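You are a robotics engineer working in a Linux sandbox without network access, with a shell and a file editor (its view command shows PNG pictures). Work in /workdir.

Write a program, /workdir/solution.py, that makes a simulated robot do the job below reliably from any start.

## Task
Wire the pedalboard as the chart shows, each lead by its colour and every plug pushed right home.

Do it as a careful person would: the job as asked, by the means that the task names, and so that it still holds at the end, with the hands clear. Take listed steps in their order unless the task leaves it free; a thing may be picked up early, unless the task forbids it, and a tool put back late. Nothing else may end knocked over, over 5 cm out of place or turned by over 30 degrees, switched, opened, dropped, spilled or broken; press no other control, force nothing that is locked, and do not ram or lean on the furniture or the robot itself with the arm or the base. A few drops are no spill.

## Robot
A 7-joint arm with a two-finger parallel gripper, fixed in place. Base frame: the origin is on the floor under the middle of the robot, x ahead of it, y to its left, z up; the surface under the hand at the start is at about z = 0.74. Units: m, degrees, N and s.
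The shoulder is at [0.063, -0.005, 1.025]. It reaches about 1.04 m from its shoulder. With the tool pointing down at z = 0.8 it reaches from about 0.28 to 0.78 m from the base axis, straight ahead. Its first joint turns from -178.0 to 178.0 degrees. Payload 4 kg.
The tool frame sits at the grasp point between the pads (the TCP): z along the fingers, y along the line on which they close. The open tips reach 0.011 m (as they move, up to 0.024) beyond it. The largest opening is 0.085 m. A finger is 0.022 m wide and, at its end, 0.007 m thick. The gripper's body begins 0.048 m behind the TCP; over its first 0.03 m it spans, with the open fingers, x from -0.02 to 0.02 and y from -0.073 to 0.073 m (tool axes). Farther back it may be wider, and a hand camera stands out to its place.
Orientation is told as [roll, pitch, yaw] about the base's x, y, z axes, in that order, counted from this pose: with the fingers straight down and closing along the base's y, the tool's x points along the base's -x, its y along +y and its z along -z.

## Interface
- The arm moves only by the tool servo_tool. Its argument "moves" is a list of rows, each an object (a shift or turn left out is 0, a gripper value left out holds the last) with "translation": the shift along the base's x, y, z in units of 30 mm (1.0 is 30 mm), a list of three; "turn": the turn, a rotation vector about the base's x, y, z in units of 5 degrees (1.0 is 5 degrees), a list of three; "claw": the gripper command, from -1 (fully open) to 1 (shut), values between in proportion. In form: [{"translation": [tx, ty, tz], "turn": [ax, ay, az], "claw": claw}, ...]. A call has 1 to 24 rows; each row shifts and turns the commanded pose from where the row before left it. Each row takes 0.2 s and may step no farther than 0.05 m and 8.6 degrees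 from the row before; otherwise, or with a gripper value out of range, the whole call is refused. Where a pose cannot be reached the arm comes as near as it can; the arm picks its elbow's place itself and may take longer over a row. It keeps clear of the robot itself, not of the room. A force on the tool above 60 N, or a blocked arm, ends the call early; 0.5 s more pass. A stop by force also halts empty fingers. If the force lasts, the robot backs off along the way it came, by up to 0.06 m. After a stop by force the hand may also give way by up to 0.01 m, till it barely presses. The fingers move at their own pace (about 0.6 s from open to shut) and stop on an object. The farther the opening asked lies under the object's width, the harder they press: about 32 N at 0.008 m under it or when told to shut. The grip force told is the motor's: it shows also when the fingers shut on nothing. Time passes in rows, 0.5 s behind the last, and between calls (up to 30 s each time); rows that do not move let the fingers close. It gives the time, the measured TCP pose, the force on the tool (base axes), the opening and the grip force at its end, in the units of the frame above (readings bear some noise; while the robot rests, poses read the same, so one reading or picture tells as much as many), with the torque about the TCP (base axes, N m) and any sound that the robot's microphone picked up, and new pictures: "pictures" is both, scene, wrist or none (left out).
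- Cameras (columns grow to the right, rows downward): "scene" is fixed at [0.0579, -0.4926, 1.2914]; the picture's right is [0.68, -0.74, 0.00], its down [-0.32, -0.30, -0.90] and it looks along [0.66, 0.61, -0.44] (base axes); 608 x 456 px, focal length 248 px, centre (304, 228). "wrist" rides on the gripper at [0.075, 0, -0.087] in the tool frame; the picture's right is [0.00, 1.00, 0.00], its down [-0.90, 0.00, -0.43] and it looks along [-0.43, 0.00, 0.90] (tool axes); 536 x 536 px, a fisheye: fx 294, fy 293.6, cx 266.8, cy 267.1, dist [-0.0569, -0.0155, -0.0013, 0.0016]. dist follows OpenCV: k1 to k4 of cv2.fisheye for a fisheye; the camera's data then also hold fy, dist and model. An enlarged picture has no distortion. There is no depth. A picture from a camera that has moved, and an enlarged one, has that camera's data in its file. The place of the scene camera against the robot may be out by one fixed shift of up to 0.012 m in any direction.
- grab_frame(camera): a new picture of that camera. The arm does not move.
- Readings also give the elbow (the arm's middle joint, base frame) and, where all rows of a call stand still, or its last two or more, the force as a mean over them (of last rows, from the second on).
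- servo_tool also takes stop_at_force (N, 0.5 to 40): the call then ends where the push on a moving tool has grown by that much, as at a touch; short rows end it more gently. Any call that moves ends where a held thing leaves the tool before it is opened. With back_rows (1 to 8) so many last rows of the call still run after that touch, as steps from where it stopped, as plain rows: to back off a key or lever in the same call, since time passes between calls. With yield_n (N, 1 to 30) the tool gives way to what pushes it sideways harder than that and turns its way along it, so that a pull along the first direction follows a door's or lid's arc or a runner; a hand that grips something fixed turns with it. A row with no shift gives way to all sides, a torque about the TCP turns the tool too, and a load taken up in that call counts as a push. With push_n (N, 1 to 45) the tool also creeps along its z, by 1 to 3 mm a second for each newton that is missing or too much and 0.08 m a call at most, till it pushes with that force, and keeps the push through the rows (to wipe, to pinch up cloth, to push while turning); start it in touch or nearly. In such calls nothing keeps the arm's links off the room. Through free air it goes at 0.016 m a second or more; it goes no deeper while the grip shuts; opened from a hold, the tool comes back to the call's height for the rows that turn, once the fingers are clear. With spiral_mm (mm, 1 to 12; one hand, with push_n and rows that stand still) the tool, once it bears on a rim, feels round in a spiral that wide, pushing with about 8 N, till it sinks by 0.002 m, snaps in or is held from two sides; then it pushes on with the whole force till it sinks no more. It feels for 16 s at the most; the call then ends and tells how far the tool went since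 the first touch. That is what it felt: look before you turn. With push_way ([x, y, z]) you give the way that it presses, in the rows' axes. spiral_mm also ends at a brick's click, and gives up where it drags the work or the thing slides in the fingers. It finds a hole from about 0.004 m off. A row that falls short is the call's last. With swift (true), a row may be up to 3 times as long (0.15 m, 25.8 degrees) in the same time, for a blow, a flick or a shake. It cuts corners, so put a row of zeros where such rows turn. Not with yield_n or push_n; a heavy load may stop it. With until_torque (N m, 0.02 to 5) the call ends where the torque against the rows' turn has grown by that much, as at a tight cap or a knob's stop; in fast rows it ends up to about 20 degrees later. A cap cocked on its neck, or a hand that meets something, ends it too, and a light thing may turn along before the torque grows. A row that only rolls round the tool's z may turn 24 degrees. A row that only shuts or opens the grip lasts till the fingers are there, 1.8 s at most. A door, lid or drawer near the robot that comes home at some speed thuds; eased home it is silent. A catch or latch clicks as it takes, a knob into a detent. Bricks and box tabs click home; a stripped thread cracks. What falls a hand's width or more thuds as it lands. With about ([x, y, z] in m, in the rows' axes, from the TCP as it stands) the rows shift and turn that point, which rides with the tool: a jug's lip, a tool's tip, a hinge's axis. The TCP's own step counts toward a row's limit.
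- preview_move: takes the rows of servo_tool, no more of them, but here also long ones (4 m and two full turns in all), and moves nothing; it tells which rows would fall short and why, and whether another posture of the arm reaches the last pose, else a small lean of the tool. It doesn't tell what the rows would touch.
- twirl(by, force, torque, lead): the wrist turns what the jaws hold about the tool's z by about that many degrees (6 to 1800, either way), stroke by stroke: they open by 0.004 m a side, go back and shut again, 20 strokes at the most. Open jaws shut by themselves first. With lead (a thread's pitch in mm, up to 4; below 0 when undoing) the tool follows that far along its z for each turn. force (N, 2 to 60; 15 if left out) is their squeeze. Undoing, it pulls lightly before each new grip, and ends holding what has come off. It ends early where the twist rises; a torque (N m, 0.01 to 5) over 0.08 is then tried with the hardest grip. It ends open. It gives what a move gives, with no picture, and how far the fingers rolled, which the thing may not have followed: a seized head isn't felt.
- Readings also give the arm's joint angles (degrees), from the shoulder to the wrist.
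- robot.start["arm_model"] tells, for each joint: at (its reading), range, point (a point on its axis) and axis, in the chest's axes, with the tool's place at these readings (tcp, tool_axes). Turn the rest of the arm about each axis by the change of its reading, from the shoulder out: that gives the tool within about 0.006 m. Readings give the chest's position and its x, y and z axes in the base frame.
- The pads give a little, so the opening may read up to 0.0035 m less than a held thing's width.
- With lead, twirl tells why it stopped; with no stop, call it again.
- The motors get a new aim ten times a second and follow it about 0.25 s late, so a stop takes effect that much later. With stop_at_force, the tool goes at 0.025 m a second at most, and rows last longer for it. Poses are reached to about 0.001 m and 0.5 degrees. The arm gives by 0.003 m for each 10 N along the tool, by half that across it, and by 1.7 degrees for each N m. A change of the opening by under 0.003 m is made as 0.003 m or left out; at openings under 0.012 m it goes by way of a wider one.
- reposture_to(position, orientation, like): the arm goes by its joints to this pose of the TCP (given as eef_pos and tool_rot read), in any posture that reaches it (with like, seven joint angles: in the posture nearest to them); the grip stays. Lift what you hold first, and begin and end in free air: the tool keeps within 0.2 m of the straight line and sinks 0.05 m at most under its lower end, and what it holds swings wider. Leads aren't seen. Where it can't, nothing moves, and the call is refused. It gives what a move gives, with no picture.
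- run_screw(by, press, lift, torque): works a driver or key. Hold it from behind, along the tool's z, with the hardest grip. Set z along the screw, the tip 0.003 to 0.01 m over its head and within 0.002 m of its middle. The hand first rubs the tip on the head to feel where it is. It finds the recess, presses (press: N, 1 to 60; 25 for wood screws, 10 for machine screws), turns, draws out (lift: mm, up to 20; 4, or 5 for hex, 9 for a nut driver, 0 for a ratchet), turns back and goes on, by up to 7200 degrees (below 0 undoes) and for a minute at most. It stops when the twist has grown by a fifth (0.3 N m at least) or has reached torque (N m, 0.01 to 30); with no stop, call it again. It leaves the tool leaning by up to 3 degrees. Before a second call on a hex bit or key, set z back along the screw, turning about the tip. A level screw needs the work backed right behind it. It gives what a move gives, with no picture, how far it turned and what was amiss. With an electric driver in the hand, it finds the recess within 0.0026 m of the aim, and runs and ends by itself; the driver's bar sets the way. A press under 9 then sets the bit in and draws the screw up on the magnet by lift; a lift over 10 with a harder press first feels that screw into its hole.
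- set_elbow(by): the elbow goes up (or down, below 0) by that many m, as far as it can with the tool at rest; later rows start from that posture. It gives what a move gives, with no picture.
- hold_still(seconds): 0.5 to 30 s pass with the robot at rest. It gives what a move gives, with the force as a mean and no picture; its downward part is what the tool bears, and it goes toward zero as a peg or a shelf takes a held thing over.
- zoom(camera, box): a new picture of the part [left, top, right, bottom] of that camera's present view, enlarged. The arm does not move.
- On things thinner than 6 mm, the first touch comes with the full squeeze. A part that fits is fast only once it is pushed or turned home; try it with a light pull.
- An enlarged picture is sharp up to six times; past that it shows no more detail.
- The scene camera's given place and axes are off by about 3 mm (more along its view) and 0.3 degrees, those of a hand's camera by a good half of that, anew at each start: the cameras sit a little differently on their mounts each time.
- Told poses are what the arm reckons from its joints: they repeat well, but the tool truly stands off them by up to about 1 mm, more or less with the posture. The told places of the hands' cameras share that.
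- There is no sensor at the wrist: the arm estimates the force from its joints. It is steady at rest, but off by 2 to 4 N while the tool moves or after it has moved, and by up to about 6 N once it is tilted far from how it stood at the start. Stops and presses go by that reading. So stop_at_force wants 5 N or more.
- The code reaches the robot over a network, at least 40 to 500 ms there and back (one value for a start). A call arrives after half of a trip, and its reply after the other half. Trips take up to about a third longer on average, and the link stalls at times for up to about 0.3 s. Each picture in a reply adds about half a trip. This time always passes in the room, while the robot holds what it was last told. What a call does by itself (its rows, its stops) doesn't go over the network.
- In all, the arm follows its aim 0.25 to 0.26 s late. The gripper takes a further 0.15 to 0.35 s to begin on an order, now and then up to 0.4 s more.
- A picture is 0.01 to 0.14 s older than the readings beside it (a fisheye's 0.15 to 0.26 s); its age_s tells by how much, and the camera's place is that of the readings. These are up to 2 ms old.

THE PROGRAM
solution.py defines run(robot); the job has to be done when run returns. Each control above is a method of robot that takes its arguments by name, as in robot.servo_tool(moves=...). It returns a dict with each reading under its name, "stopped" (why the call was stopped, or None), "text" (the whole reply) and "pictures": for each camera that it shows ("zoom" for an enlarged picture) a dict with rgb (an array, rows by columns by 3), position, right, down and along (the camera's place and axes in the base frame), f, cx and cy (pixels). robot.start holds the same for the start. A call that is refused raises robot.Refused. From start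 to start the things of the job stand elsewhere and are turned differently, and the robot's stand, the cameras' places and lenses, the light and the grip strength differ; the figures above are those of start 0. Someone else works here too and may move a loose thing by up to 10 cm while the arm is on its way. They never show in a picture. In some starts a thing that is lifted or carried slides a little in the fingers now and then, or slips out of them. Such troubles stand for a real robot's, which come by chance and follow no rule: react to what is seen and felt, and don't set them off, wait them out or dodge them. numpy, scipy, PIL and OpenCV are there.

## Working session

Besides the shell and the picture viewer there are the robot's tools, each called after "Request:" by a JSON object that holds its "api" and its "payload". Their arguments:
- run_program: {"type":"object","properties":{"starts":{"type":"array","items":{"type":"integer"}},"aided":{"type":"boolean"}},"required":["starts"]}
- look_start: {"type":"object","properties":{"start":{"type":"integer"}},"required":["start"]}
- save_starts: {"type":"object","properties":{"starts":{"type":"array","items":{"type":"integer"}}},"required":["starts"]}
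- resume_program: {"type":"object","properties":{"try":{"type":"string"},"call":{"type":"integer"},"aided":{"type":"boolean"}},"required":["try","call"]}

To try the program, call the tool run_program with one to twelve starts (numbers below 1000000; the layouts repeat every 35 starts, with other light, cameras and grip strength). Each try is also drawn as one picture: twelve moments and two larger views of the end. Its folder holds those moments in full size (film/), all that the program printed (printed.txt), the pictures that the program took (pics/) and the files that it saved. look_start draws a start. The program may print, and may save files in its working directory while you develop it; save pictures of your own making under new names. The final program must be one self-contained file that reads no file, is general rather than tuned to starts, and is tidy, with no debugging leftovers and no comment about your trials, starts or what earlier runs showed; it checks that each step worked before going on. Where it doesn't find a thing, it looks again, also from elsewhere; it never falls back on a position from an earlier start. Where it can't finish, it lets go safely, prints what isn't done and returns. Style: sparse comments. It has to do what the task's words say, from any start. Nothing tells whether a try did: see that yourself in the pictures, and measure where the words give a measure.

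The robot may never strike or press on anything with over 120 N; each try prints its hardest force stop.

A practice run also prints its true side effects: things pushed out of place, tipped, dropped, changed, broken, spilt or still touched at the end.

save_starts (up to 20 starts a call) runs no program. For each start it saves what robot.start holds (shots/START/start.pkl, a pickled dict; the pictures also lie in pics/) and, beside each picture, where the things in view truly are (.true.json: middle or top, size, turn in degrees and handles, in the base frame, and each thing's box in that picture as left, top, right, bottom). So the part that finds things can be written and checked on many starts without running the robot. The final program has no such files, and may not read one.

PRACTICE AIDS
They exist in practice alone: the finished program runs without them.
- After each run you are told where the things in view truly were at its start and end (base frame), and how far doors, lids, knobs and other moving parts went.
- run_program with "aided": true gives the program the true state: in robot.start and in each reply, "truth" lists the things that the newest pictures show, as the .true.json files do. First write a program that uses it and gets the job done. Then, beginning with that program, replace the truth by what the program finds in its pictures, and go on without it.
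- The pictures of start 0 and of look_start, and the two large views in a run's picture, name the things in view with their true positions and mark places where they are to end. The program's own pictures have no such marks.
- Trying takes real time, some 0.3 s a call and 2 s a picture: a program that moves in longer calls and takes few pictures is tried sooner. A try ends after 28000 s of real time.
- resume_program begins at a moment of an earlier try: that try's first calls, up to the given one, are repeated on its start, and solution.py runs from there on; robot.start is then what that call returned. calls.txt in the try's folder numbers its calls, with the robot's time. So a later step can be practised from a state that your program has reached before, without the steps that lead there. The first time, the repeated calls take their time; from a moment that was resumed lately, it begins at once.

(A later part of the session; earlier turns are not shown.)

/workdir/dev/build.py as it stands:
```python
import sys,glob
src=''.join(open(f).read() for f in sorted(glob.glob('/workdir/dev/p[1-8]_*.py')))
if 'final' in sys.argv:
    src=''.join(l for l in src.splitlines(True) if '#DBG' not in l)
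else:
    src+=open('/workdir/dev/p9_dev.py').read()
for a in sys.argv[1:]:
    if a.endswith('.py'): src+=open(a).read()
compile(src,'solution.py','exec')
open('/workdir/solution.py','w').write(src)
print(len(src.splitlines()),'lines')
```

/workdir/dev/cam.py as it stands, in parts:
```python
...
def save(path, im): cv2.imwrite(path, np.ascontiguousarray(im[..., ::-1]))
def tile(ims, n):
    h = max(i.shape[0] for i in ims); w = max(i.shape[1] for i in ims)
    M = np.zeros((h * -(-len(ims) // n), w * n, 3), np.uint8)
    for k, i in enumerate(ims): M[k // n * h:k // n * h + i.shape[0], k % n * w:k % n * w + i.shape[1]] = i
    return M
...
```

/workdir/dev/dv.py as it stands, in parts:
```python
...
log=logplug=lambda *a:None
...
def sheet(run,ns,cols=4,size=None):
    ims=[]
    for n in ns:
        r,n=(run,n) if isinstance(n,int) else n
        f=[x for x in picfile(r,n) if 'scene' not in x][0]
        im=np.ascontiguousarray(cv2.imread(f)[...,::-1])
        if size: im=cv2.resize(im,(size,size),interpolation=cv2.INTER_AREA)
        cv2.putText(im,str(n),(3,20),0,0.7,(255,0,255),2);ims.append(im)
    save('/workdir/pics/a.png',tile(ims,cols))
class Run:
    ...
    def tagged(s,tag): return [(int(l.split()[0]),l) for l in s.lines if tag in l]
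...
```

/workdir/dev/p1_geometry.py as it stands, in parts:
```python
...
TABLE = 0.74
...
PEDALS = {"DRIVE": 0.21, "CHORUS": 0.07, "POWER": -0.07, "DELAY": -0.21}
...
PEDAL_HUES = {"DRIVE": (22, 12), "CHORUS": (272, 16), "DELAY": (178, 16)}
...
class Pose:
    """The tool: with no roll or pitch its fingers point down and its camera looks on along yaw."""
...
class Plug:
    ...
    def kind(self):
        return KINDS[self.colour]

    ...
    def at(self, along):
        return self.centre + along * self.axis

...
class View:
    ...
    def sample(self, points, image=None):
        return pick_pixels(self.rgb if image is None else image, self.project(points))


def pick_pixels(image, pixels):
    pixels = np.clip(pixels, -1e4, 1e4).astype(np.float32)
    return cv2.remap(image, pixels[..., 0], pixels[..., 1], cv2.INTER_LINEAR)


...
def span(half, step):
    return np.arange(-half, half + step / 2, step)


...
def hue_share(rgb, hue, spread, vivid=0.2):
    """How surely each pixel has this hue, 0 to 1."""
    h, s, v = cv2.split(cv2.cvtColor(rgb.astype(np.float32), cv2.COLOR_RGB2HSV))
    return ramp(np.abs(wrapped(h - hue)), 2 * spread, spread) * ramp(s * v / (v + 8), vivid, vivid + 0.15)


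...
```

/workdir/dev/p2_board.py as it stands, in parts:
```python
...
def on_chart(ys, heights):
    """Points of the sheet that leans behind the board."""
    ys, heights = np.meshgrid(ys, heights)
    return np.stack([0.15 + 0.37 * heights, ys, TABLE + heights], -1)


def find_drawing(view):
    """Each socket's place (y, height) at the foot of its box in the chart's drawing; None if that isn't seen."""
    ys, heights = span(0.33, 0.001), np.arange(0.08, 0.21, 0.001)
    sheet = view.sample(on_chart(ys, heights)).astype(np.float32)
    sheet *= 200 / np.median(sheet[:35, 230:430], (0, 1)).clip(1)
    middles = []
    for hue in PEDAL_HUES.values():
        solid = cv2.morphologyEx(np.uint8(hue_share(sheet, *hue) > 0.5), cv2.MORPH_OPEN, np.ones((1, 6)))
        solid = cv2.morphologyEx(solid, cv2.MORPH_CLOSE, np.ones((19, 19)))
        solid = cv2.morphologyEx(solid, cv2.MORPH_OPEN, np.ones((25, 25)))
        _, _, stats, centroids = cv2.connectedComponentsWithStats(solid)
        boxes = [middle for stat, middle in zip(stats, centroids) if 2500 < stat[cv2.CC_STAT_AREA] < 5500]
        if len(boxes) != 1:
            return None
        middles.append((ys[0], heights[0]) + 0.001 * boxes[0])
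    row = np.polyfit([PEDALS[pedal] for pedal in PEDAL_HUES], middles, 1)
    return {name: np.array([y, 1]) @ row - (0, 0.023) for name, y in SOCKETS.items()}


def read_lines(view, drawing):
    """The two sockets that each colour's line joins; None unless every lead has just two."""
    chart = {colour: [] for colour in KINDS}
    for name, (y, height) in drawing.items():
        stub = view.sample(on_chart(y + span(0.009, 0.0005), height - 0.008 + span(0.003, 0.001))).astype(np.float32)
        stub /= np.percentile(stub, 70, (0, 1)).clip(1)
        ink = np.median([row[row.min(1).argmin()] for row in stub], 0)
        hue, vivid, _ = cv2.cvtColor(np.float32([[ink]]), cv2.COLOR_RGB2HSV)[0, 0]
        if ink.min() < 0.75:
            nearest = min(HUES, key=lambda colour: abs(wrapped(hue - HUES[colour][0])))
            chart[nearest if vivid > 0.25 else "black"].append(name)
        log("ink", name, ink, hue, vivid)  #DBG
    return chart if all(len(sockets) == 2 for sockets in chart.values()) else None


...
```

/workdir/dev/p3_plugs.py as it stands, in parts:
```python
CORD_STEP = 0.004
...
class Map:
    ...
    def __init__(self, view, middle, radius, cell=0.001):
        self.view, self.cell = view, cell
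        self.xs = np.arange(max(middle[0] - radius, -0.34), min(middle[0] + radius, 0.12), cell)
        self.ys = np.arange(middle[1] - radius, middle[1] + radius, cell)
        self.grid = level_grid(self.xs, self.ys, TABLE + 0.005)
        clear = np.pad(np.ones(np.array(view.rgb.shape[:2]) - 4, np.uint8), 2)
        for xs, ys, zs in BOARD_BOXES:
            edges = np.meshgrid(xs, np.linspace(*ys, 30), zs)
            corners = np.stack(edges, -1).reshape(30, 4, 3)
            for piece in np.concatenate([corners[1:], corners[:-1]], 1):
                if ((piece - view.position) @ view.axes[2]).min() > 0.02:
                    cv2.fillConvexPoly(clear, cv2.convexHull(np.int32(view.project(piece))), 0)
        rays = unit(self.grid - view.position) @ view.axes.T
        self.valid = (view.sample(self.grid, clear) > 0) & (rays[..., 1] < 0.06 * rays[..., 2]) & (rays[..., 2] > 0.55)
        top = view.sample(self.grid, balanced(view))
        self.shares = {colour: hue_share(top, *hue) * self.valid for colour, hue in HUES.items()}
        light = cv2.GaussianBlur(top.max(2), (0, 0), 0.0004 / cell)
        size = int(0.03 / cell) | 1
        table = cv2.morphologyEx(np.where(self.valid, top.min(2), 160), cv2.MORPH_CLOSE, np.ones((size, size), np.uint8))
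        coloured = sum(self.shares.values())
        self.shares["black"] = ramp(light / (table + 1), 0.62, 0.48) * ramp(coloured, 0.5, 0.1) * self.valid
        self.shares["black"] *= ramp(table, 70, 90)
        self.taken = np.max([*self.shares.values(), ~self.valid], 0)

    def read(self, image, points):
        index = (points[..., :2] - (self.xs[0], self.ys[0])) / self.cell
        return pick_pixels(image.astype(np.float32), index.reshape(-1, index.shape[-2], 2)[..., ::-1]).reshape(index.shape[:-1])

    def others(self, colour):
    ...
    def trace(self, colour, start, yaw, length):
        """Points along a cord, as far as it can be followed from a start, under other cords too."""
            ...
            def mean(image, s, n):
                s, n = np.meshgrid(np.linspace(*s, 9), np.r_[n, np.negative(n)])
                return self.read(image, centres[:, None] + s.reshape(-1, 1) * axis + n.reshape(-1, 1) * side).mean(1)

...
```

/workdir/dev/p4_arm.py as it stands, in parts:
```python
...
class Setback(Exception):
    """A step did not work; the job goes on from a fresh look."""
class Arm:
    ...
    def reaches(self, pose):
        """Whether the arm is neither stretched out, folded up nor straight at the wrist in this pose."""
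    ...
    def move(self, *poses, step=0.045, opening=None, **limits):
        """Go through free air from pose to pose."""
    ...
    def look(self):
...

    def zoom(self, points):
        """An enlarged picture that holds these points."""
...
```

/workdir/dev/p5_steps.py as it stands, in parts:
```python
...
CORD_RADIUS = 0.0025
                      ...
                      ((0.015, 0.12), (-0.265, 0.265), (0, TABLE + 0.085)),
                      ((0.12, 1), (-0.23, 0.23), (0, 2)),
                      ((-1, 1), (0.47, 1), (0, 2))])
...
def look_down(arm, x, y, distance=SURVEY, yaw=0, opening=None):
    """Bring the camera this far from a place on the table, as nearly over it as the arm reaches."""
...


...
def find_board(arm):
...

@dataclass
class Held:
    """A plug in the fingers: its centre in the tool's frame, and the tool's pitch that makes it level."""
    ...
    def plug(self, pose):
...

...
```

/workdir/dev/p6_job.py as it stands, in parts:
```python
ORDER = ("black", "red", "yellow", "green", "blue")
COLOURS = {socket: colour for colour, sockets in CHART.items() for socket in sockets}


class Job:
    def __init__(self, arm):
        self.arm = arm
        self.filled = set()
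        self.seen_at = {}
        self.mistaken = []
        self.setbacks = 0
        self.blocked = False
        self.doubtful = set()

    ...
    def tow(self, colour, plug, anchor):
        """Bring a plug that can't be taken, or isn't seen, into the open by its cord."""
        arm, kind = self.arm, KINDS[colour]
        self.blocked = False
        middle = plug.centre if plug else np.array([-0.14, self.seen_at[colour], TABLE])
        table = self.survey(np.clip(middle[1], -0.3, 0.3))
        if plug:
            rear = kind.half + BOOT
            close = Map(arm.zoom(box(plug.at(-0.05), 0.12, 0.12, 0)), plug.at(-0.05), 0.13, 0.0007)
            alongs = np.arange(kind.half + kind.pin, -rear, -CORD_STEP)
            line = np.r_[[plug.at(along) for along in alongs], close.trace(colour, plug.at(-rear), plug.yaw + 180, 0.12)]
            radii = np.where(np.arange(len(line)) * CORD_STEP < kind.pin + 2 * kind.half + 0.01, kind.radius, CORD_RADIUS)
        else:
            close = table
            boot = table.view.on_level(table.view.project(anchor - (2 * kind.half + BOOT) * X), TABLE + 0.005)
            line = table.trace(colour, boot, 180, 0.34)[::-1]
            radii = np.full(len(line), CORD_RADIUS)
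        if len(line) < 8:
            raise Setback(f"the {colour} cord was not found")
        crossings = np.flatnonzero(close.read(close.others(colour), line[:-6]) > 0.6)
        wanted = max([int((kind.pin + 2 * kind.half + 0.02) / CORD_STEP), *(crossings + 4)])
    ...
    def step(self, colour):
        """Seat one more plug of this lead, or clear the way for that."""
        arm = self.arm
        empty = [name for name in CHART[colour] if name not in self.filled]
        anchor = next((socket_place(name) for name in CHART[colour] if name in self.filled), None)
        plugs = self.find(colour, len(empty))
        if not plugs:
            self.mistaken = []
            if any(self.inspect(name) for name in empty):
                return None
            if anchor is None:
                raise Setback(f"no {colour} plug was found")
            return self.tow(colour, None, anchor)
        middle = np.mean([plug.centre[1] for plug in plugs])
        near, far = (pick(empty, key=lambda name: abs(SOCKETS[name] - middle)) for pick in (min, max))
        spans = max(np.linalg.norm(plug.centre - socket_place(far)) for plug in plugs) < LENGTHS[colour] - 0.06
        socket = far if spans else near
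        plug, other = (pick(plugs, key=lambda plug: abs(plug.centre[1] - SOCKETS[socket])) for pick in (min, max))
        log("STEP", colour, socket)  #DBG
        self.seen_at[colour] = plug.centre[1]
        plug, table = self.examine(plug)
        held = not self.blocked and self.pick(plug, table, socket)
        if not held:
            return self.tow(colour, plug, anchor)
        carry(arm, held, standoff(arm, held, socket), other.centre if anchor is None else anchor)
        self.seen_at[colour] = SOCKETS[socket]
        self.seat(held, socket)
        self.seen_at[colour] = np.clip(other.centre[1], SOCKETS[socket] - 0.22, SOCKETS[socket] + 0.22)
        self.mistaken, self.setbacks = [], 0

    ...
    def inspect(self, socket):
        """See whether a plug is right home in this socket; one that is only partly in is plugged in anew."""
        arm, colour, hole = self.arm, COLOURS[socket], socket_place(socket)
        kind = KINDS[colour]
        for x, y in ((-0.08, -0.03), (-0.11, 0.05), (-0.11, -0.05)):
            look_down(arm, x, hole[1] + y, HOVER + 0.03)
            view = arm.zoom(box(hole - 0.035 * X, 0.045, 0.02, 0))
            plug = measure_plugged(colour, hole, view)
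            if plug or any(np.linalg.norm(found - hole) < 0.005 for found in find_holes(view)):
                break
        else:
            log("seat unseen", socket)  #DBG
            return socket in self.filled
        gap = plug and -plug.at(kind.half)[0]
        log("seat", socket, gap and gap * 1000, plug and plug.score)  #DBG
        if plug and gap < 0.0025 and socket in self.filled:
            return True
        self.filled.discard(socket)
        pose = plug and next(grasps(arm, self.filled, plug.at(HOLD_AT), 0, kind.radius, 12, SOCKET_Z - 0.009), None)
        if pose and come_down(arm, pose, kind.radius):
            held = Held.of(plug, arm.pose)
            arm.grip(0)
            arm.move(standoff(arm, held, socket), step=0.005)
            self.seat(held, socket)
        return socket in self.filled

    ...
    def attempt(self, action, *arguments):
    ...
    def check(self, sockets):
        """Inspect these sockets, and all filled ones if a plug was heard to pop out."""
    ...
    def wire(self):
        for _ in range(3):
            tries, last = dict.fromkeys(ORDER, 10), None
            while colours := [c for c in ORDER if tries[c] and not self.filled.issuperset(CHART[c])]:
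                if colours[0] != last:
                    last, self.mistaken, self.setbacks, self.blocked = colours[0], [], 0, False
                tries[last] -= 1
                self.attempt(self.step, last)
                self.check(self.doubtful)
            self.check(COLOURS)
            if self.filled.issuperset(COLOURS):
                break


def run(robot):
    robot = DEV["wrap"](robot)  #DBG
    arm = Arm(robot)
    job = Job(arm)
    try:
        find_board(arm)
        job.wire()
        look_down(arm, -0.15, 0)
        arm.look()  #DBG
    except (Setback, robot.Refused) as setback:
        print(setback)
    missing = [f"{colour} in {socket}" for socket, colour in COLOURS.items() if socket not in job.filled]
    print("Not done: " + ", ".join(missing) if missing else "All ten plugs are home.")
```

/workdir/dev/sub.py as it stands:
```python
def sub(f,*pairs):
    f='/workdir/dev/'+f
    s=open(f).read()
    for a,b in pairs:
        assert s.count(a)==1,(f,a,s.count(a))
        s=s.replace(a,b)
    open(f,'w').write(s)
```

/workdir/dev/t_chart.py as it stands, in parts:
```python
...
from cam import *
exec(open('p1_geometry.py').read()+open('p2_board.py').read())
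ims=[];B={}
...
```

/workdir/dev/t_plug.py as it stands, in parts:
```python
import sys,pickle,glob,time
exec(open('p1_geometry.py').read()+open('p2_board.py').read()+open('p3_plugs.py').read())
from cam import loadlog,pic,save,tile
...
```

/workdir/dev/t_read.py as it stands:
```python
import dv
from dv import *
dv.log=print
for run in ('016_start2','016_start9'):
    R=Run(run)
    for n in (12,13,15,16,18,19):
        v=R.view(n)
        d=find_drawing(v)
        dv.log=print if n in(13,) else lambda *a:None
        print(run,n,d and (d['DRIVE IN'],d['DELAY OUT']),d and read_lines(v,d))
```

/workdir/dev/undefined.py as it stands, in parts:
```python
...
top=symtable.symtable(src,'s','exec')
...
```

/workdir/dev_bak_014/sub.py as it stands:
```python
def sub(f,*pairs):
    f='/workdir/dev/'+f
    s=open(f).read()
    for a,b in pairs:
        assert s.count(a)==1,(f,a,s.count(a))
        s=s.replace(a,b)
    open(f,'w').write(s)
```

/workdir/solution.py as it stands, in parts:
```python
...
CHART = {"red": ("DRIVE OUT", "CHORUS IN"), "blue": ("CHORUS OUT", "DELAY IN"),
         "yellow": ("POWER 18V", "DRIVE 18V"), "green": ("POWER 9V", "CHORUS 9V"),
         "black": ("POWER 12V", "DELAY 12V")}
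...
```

```bash
cd /workdir/dev; python3 - <<'EOF'
from sub import sub
sub('p6_job.py',
('''COLOURS = {socket: colour for colour, sockets in CHART.items() for socket in sockets}
''',''),
('''    def __init__(self, arm):
        self.arm = arm
''','''    def __init__(self, arm, chart):
        self.arm, self.chart = arm, chart
        self.colours = {socket: colour for colour, sockets in chart.items() for socket in sockets}
'''),
("for name in CHART[colour] if name not in","for name in self.chart[colour] if name not in"),
("for name in CHART[colour] if name in","for name in self.chart[colour] if name in"),
("self.arm, COLOURS[socket], socket_place","self.arm, self.colours[socket], socket_place"),
("issuperset(CHART[c])","issuperset(self.chart[c])"),
("""            self.check(COLOURS)
            if self.filled.issuperset(COLOURS):
                break
""","""            self.check(self.colours)
            if self.filled.issuperset(self.colours):
                break
        self.attempt(look_down, self.arm, -0.15, 0)
        self.arm.look()  #DBG
        return [f"{colour} in {socket}" for socket, colour in self.colours.items() if socket not in self.filled]
"""),
("""    job = Job(arm)
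    try:
        find_board(arm)
        job.wire()
        look_down(arm, -0.15, 0)
        arm.look()  #DBG
    except (Setback, robot.Refused) as setback:
        print(setback)
    missing = [f"{colour} in {socket}" for socket, colour in COLOURS.items() if socket not in job.filled]
""","""    try:
        find_board(arm)
        chart = read_chart(arm)
    except (Setback, robot.Refused) as setback:
        print(f"No lead is wired: {setback}")
        return
    missing = Job(arm, chart).wire()
"""))
sub('p5_steps.py',
("((0.12, 1), (-0.23, 0.23), (0, 2)),","((0.12, 1), (-0.31, 0.31), (0, 2)),"),
('''@dataclass
class Held:''','''def read_chart(arm):
    """Face the chart, from other places too if need be, and return the sockets that it gives each lead."""
    for x, y, pitch in ((-0.1, 0, 36), (-0.1, 0, 30), (-0.05, 0.06, 33), (-0.05, -0.06, 33), (-0.15, 0, 40)):
        pose = Pose(np.array([x, y, TABLE + 0.34]), 0, 0, pitch)
        if not arm.reaches(pose):
            continue
        arm.move(pose)
        rough = find_drawing(arm.look())
        y, height = np.mean(list(rough.values()), 0) if rough else (0, 0.13)
        view = arm.zoom(on_chart(y + span(0.21, 0.21), height + span(0.06, 0.06)).reshape(-1, 3))
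        drawing = find_drawing(view)
        chart = drawing and read_lines(view, drawing)
        log("chart", x, y, pitch, bool(rough), bool(drawing), chart)  #DBG
        if chart:
            return chart
    raise Setback("the chart could not be read")


@dataclass
class Held:'''))
EOF
python3 t_read.py
```

```text
016_start2 12 None None
ink DRIVE IN [0.99 0.99 0.99] 305.43805 0.008655181
ink DRIVE 18V [0.95 0.83 0.31] 48.92569 0.67156327
ink DRIVE OUT [0.72 0.29 0.27] 3.1707127 0.6325464
ink CHORUS IN [0.71 0.28 0.24] 4.5554457 0.657525
ink CHORUS 9V [0.29 0.52 0.31] 124.39659 0.44136298
ink CHORUS OUT [0.26 0.4  0.72] 221.92957 0.6400374
ink POWER 18V [0.94 0.83 0.31] 48.952785 0.6689235
ink POWER 9V [0.31 0.54 0.33] 125.167885 0.4311453
ink POWER 12V [0.21 0.2  0.19] 36.93616 0.08277506
ink DELAY IN [0.27 0.4  0.73] 222.40982 0.62670034
ink DELAY 12V [0.23 0.22 0.23] 281.6689 0.04285709
ink DELAY OUT [0.99 0.99 0.98] 104.573 0.0056502535
016_start2 13 (array([0.15, 0.13]), array([-0.19,  0.12])) {'red': ['DRIVE OUT', 'CHORUS IN'], 'blue': ['CHORUS OUT', 'DELAY IN'], 'yellow': ['DRIVE 18V', 'POWER 18V'], 'green': ['CHORUS 9V', 'POWER 9V'], 'black': ['POWER 12V', 'DELAY 12V']}
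016_start2 15 (array([0.15, 0.13]), array([-0.19,  0.12])) {'red': ['DRIVE OUT', 'CHORUS IN'], 'blue': ['CHORUS OUT', 'DELAY IN'], 'yellow': ['DRIVE 18V', 'POWER 18V'], 'green': ['CHORUS 9V', 'POWER 9V'], 'black': ['POWER 12V', 'DELAY 12V']}
016_start2 16 (array([0.15, 0.13]), array([-0.19,  0.12])) {'red': ['DRIVE OUT', 'CHORUS IN'], 'blue': ['CHORUS OUT', 'DELAY IN'], 'yellow': ['DRIVE 18V', 'POWER 18V'], 'green': ['CHORUS 9V', 'POWER 9V'], 'black': ['POWER 12V', 'DELAY 12V']}
016_start2 18 (array([0.15, 0.12]), array([-0.19,  0.12])) {'red': ['DRIVE OUT', 'CHORUS IN'], 'blue': ['CHORUS OUT', 'DELAY IN'], 'yellow': ['DRIVE 18V', 'POWER 18V'], 'green': ['CHORUS 9V', 'POWER 9V'], 'black': ['POWER 12V', 'DELAY 12V']}
016_start2 19 (array([0.15, 0.13]), array([-0.19,  0.12])) {'red': ['DRIVE OUT', 'CHORUS IN'], 'blue': ['CHORUS OUT', 'DELAY IN'], 'yellow': ['DRIVE 18V', 'POWER 18V'], 'green': ['CHORUS 9V', 'POWER 9V'], 'black': ['POWER 12V', 'DELAY 12V']}
016_start9 12 None None
ink DRIVE IN [0.98 0.98 0.97] 85.73337 0.0072671818
ink DRIVE 18V [0.95 0.83 0.38] 47.211937 0.6004363
ink DRIVE OUT [0.73 0.32 0.28] 4.199909 0.6116428
ink CHORUS IN [0.72 0.33 0.31] 3.5236146 0.5761648
ink CHORUS 9V [0.35 0.54 0.34] 117.48355 0.3666595
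ink CHORUS OUT [0.33 0.43 0.72] 224.44218 0.5385074
ink POWER 18V [0.96 0.84 0.41] 47.354214 0.5774507
ink POWER 9V [0.36 0.55 0.37] 122.52267 0.34117365
ink POWER 12V [0.27 0.25 0.25] 347.4046 0.08504398
ink DELAY IN [0.35 0.44 0.7 ] 224.17056 0.5015084
ink DELAY 12V [0.29 0.27 0.26] 15.4864025 0.097878814
ink DELAY OUT [0.98 0.97 0.98] 314.73297 0.01020733
016_start9 13 (array([0.21, 0.12]), array([-0.13,  0.13])) {'red': ['DRIVE OUT', 'CHORUS IN'], 'blue': ['CHORUS OUT', 'DELAY IN'], 'yellow': ['DRIVE 18V', 'POWER 18V'], 'green': ['CHORUS 9V', 'POWER 9V'], 'black': ['POWER 12V', 'DELAY 12V']}
016_start9 15 None None
016_start9 16 (array([0.21, 0.12]), array([-0.13,  0.13])) {'red': ['DRIVE OUT', 'CHORUS IN'], 'blue': ['CHORUS OUT', 'DELAY IN'], 'yellow': ['DRIVE 18V', 'POWER 18V'], 'green': ['CHORUS 9V', 'POWER 9V'], 'black': ['POWER 12V', 'DELAY 12V']}
016_start9 18 None None
016_start9 19 (array([0.21, 0.12]), array([-0.13,  0.12])) {'red': ['DRIVE OUT', 'CHORUS IN'], 'blue': ['CHORUS OUT', 'DELAY IN'], 'yellow': ['DRIVE 18V', 'POWER 18V'], 'green': ['CHORUS 9V', 'POWER 9V'], 'black': ['POWER 12V', 'DELAY 12V']}
```

```bash
cd /workdir/dev; python3 - <<'EOF'
from sub import sub
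sub('p2_board.py',
('''        solid = cv2.morphologyEx(np.uint8(hue_share(sheet, *hue) > 0.5), cv2.MORPH_OPEN, np.ones((1, 6)))
        solid = cv2.morphologyEx(solid, cv2.MORPH_CLOSE, np.ones((19, 19)))
        solid = cv2.morphologyEx(solid, cv2.MORPH_OPEN, np.ones((25, 25)))
        _, _, stats, centroids = cv2.connectedComponentsWithStats(solid)
        boxes = [middle for stat, middle in zip(stats, centroids) if 2500 < stat[cv2.CC_STAT_AREA] < 5500]
        if len(boxes) != 1:
            return None
        middles.append((ys[0], heights[0]) + 0.001 * boxes[0])
''','''        solid = cv2.morphologyEx(hue_share(sheet, *hue), cv2.MORPH_CLOSE, np.ones((21, 21)))
        fit = cv2.GaussianBlur(cv2.blur(solid, (85, 47)), (0, 0), 4)
        _, cover, _, (column, row) = cv2.minMaxLoc(fit)
        log("cover of box", cover)  #DBG
        if cover < 0.4:
            return None
        middles.append((ys[column], heights[row]))
'''),
('''    row = np.polyfit([PEDALS[pedal] for pedal in PEDAL_HUES], middles, 1)
    return {name: np.array([y, 1]) @ row - (0, 0.023)''','''    line = np.polyfit([PEDALS[pedal] for pedal in PEDAL_HUES], middles, 1)
    return {name: np.array([y, 1]) @ line - (0, 0.023)'''),
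("vivid > 0.25 else","vivid > 0.2 else"))
EOF
cat > t_read.py <<'EOF'
import dv
from dv import *
GOOD={'red': ['DRIVE OUT', 'CHORUS IN'], 'blue': ['CHORUS OUT', 'DELAY IN'], 'yellow': ['DRIVE 18V', 'POWER 18V'], 'green': ['CHORUS 9V', 'POWER 9V'], 'black': ['POWER 12V', 'DELAY 12V']}
ims=[]
def test(tag,v):
    L=[];dv.log=lambda *a:L.append(a)
    d=find_drawing(v);c=d and read_lines(v,d)
    inks=[a for a in L if a[0]=='ink']
    print(tag,np.array([a[1] for a in L if 'cover' in a[0]]),c and c==GOOD,
      inks and np.array([min(inks[k][2].min() for k in(0,11)),max(a[2].min() for a in inks[1:11]),max(inks[k][4] for k in(8,10)),min(inks[k][4] for k in(1,2,3,4,5,6,7,9))]))
    im=v.sample(on_chart(span(0.3,0.001),np.arange(0.06,0.2,0.001))).copy()
    for y,h in (d or {}).values():
        c=int((y+0.3)*1000),int((h-0.06)*1000)
        cv2.rectangle(im,(c[0]-9,c[1]-11),(c[0]+9,c[1]-5),(255,0,255),1)
    ims.append(im[::-1,::-1])
if len(sys.argv)==1:
  for run in ('016_start2','016_start9'):
    R=Run(run)
    for n in (12,13,15,16,18,19): test((run,n),R.view(n))
else:
  for r in sorted(sum([glob.glob(f'/workdir/runs/{a}_start*') for a in sys.argv[1:]],[])):
    R=Run(r.split('/')[-1])
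    for n,l in R.tagged(' chart '): test((R.run,n-1),R.view(n-1));ims.pop();test((R.run,n),R.view(n))
save('/workdir/pics/a.png',tile(ims,3))
EOF
python3 t_read.py
```

```text
('016_start2', 12) [0.9  0.74 0.9 ] True [0.99 0.56 0.05 0.23]
('016_start2', 13) [0.9  0.88 0.91] True [0.98 0.31 0.06 0.43]
('016_start2', 15) [0.89 0.78 0.9 ] True [0.99 0.51 0.05 0.27]
('016_start2', 16) [0.89 0.87 0.9 ] True [0.99 0.32 0.05 0.43]
('016_start2', 18) [0.87 0.78 0.88] True [0.99 0.53 0.06 0.27]
('016_start2', 19) [0.87 0.85 0.89] True [0.99 0.31 0.06 0.43]
('016_start9', 12) [0.93 0.71 0.81] None [0.98 0.65 0.04 0.17]
('016_start9', 13) [0.92 0.88 0.87] True [0.97 0.39 0.11 0.33]
('016_start9', 15) [0.92 0.72 0.84] None [0.98 0.66 0.07 0.16]
('016_start9', 16) [0.91 0.87 0.85] True [0.98 0.39 0.09 0.33]
('016_start9', 18) [0.9  0.72 0.8 ] True [0.98 0.6  0.06 0.21]
('016_start9', 19) [0.9  0.85 0.83] True [0.97 0.4  0.11 0.34]
```

View /workdir/pics/a.png

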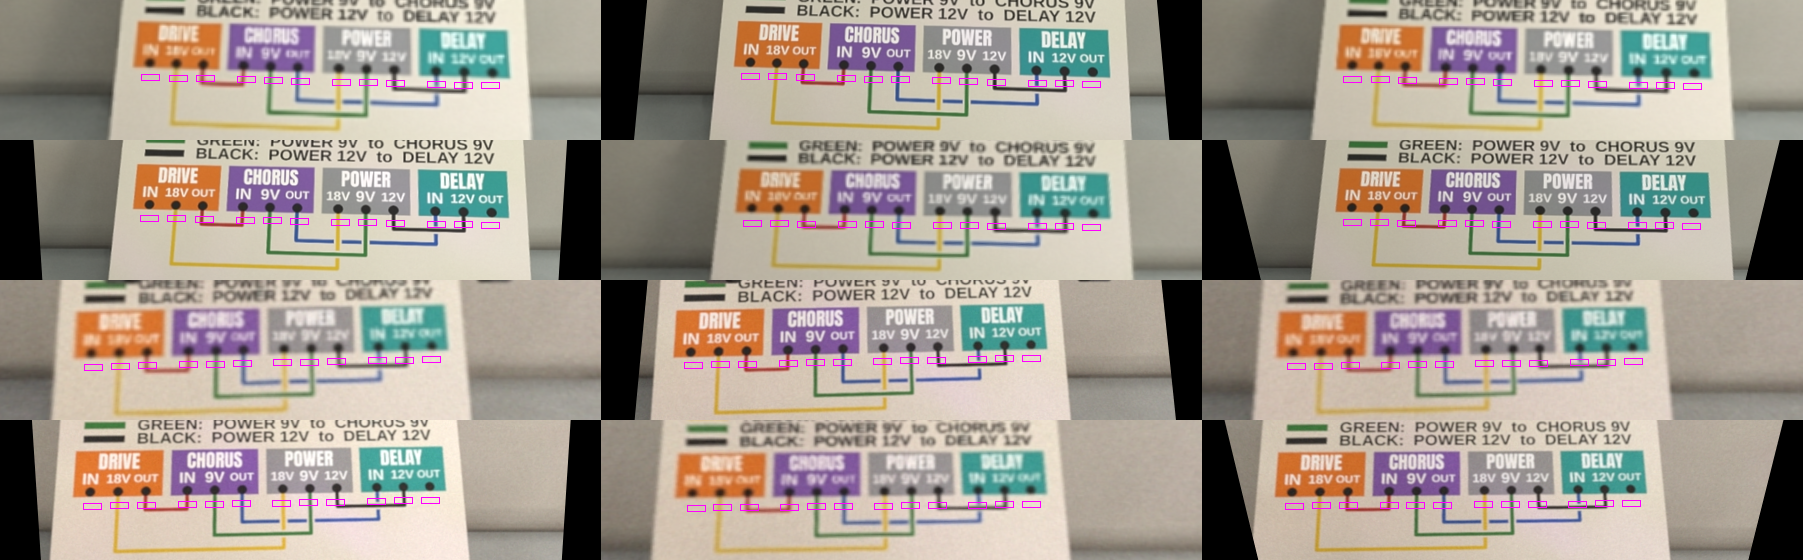

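```bash
cd /workdir/dev; python3 - <<'EOF'
from sub import sub
sub('p2_board.py',("height - 0.008 + span","height - 0.006 + span"))
sub('p3_plugs.py',
('''        size = int(0.03 / cell) | 1
        table = cv2.morphologyEx(np.where(self.valid, top.min(2), 160), cv2.MORPH_CLOSE, np.ones((size, size), np.uint8))
''','''        window = np.ones((int(0.03 / cell) | 1,) * 2, np.uint8)
        table = cv2.morphologyEx(np.where(self.valid, top.min(2), 160), cv2.MORPH_CLOSE, window)
'''),
('''        return pick_pixels(image.astype(np.float32), index.reshape(-1, index.shape[-2], 2)[..., ::-1]).reshape(index.shape[:-1])
''','''        pixels = index.reshape(-1, index.shape[-2], 2)[..., ::-1]
        return pick_pixels(image.astype(np.float32), pixels).reshape(index.shape[:-1])
'''))
sub('p6_job.py',
('''            alongs = np.arange(kind.half + kind.pin, -rear, -CORD_STEP)
            line = np.r_[[plug.at(along) for along in alongs], close.trace(colour, plug.at(-rear), plug.yaw + 180, 0.12)]
            radii = np.where(np.arange(len(line)) * CORD_STEP < kind.pin + 2 * kind.half + 0.01, kind.radius, CORD_RADIUS)
''','''            body = plug.at(np.arange(kind.half + kind.pin, -rear, -CORD_STEP)[:, None])
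            cord = close.trace(colour, plug.at(-rear), plug.yaw + 180, 0.12)
            line, radii = np.r_[body, cord], np.repeat([kind.radius, CORD_RADIUS], [len(body), len(cord)])
'''))
EOF
python3 t_read.py | tail -6; python3 build.py final; python3 undefined.py; python3 build.py
```

```text
('016_start9', 12) [0.93 0.71 0.81] None [0.98 0.64 0.04 0.17]
('016_start9', 13) [0.92 0.88 0.87] True [0.97 0.4  0.1  0.33]
('016_start9', 15) [0.92 0.72 0.84] None [0.98 0.6  0.06 0.18]
('016_start9', 16) [0.91 0.87 0.85] True [0.98 0.39 0.08 0.31]
('016_start9', 18) [0.9  0.72 0.8 ] True [0.98 0.59 0.07 0.22]
('016_start9', 19) [0.9  0.85 0.83] True [0.98 0.38 0.1  0.34]
1257 lines
unused ['LABELS', 'run']
long []
1378 lines
```

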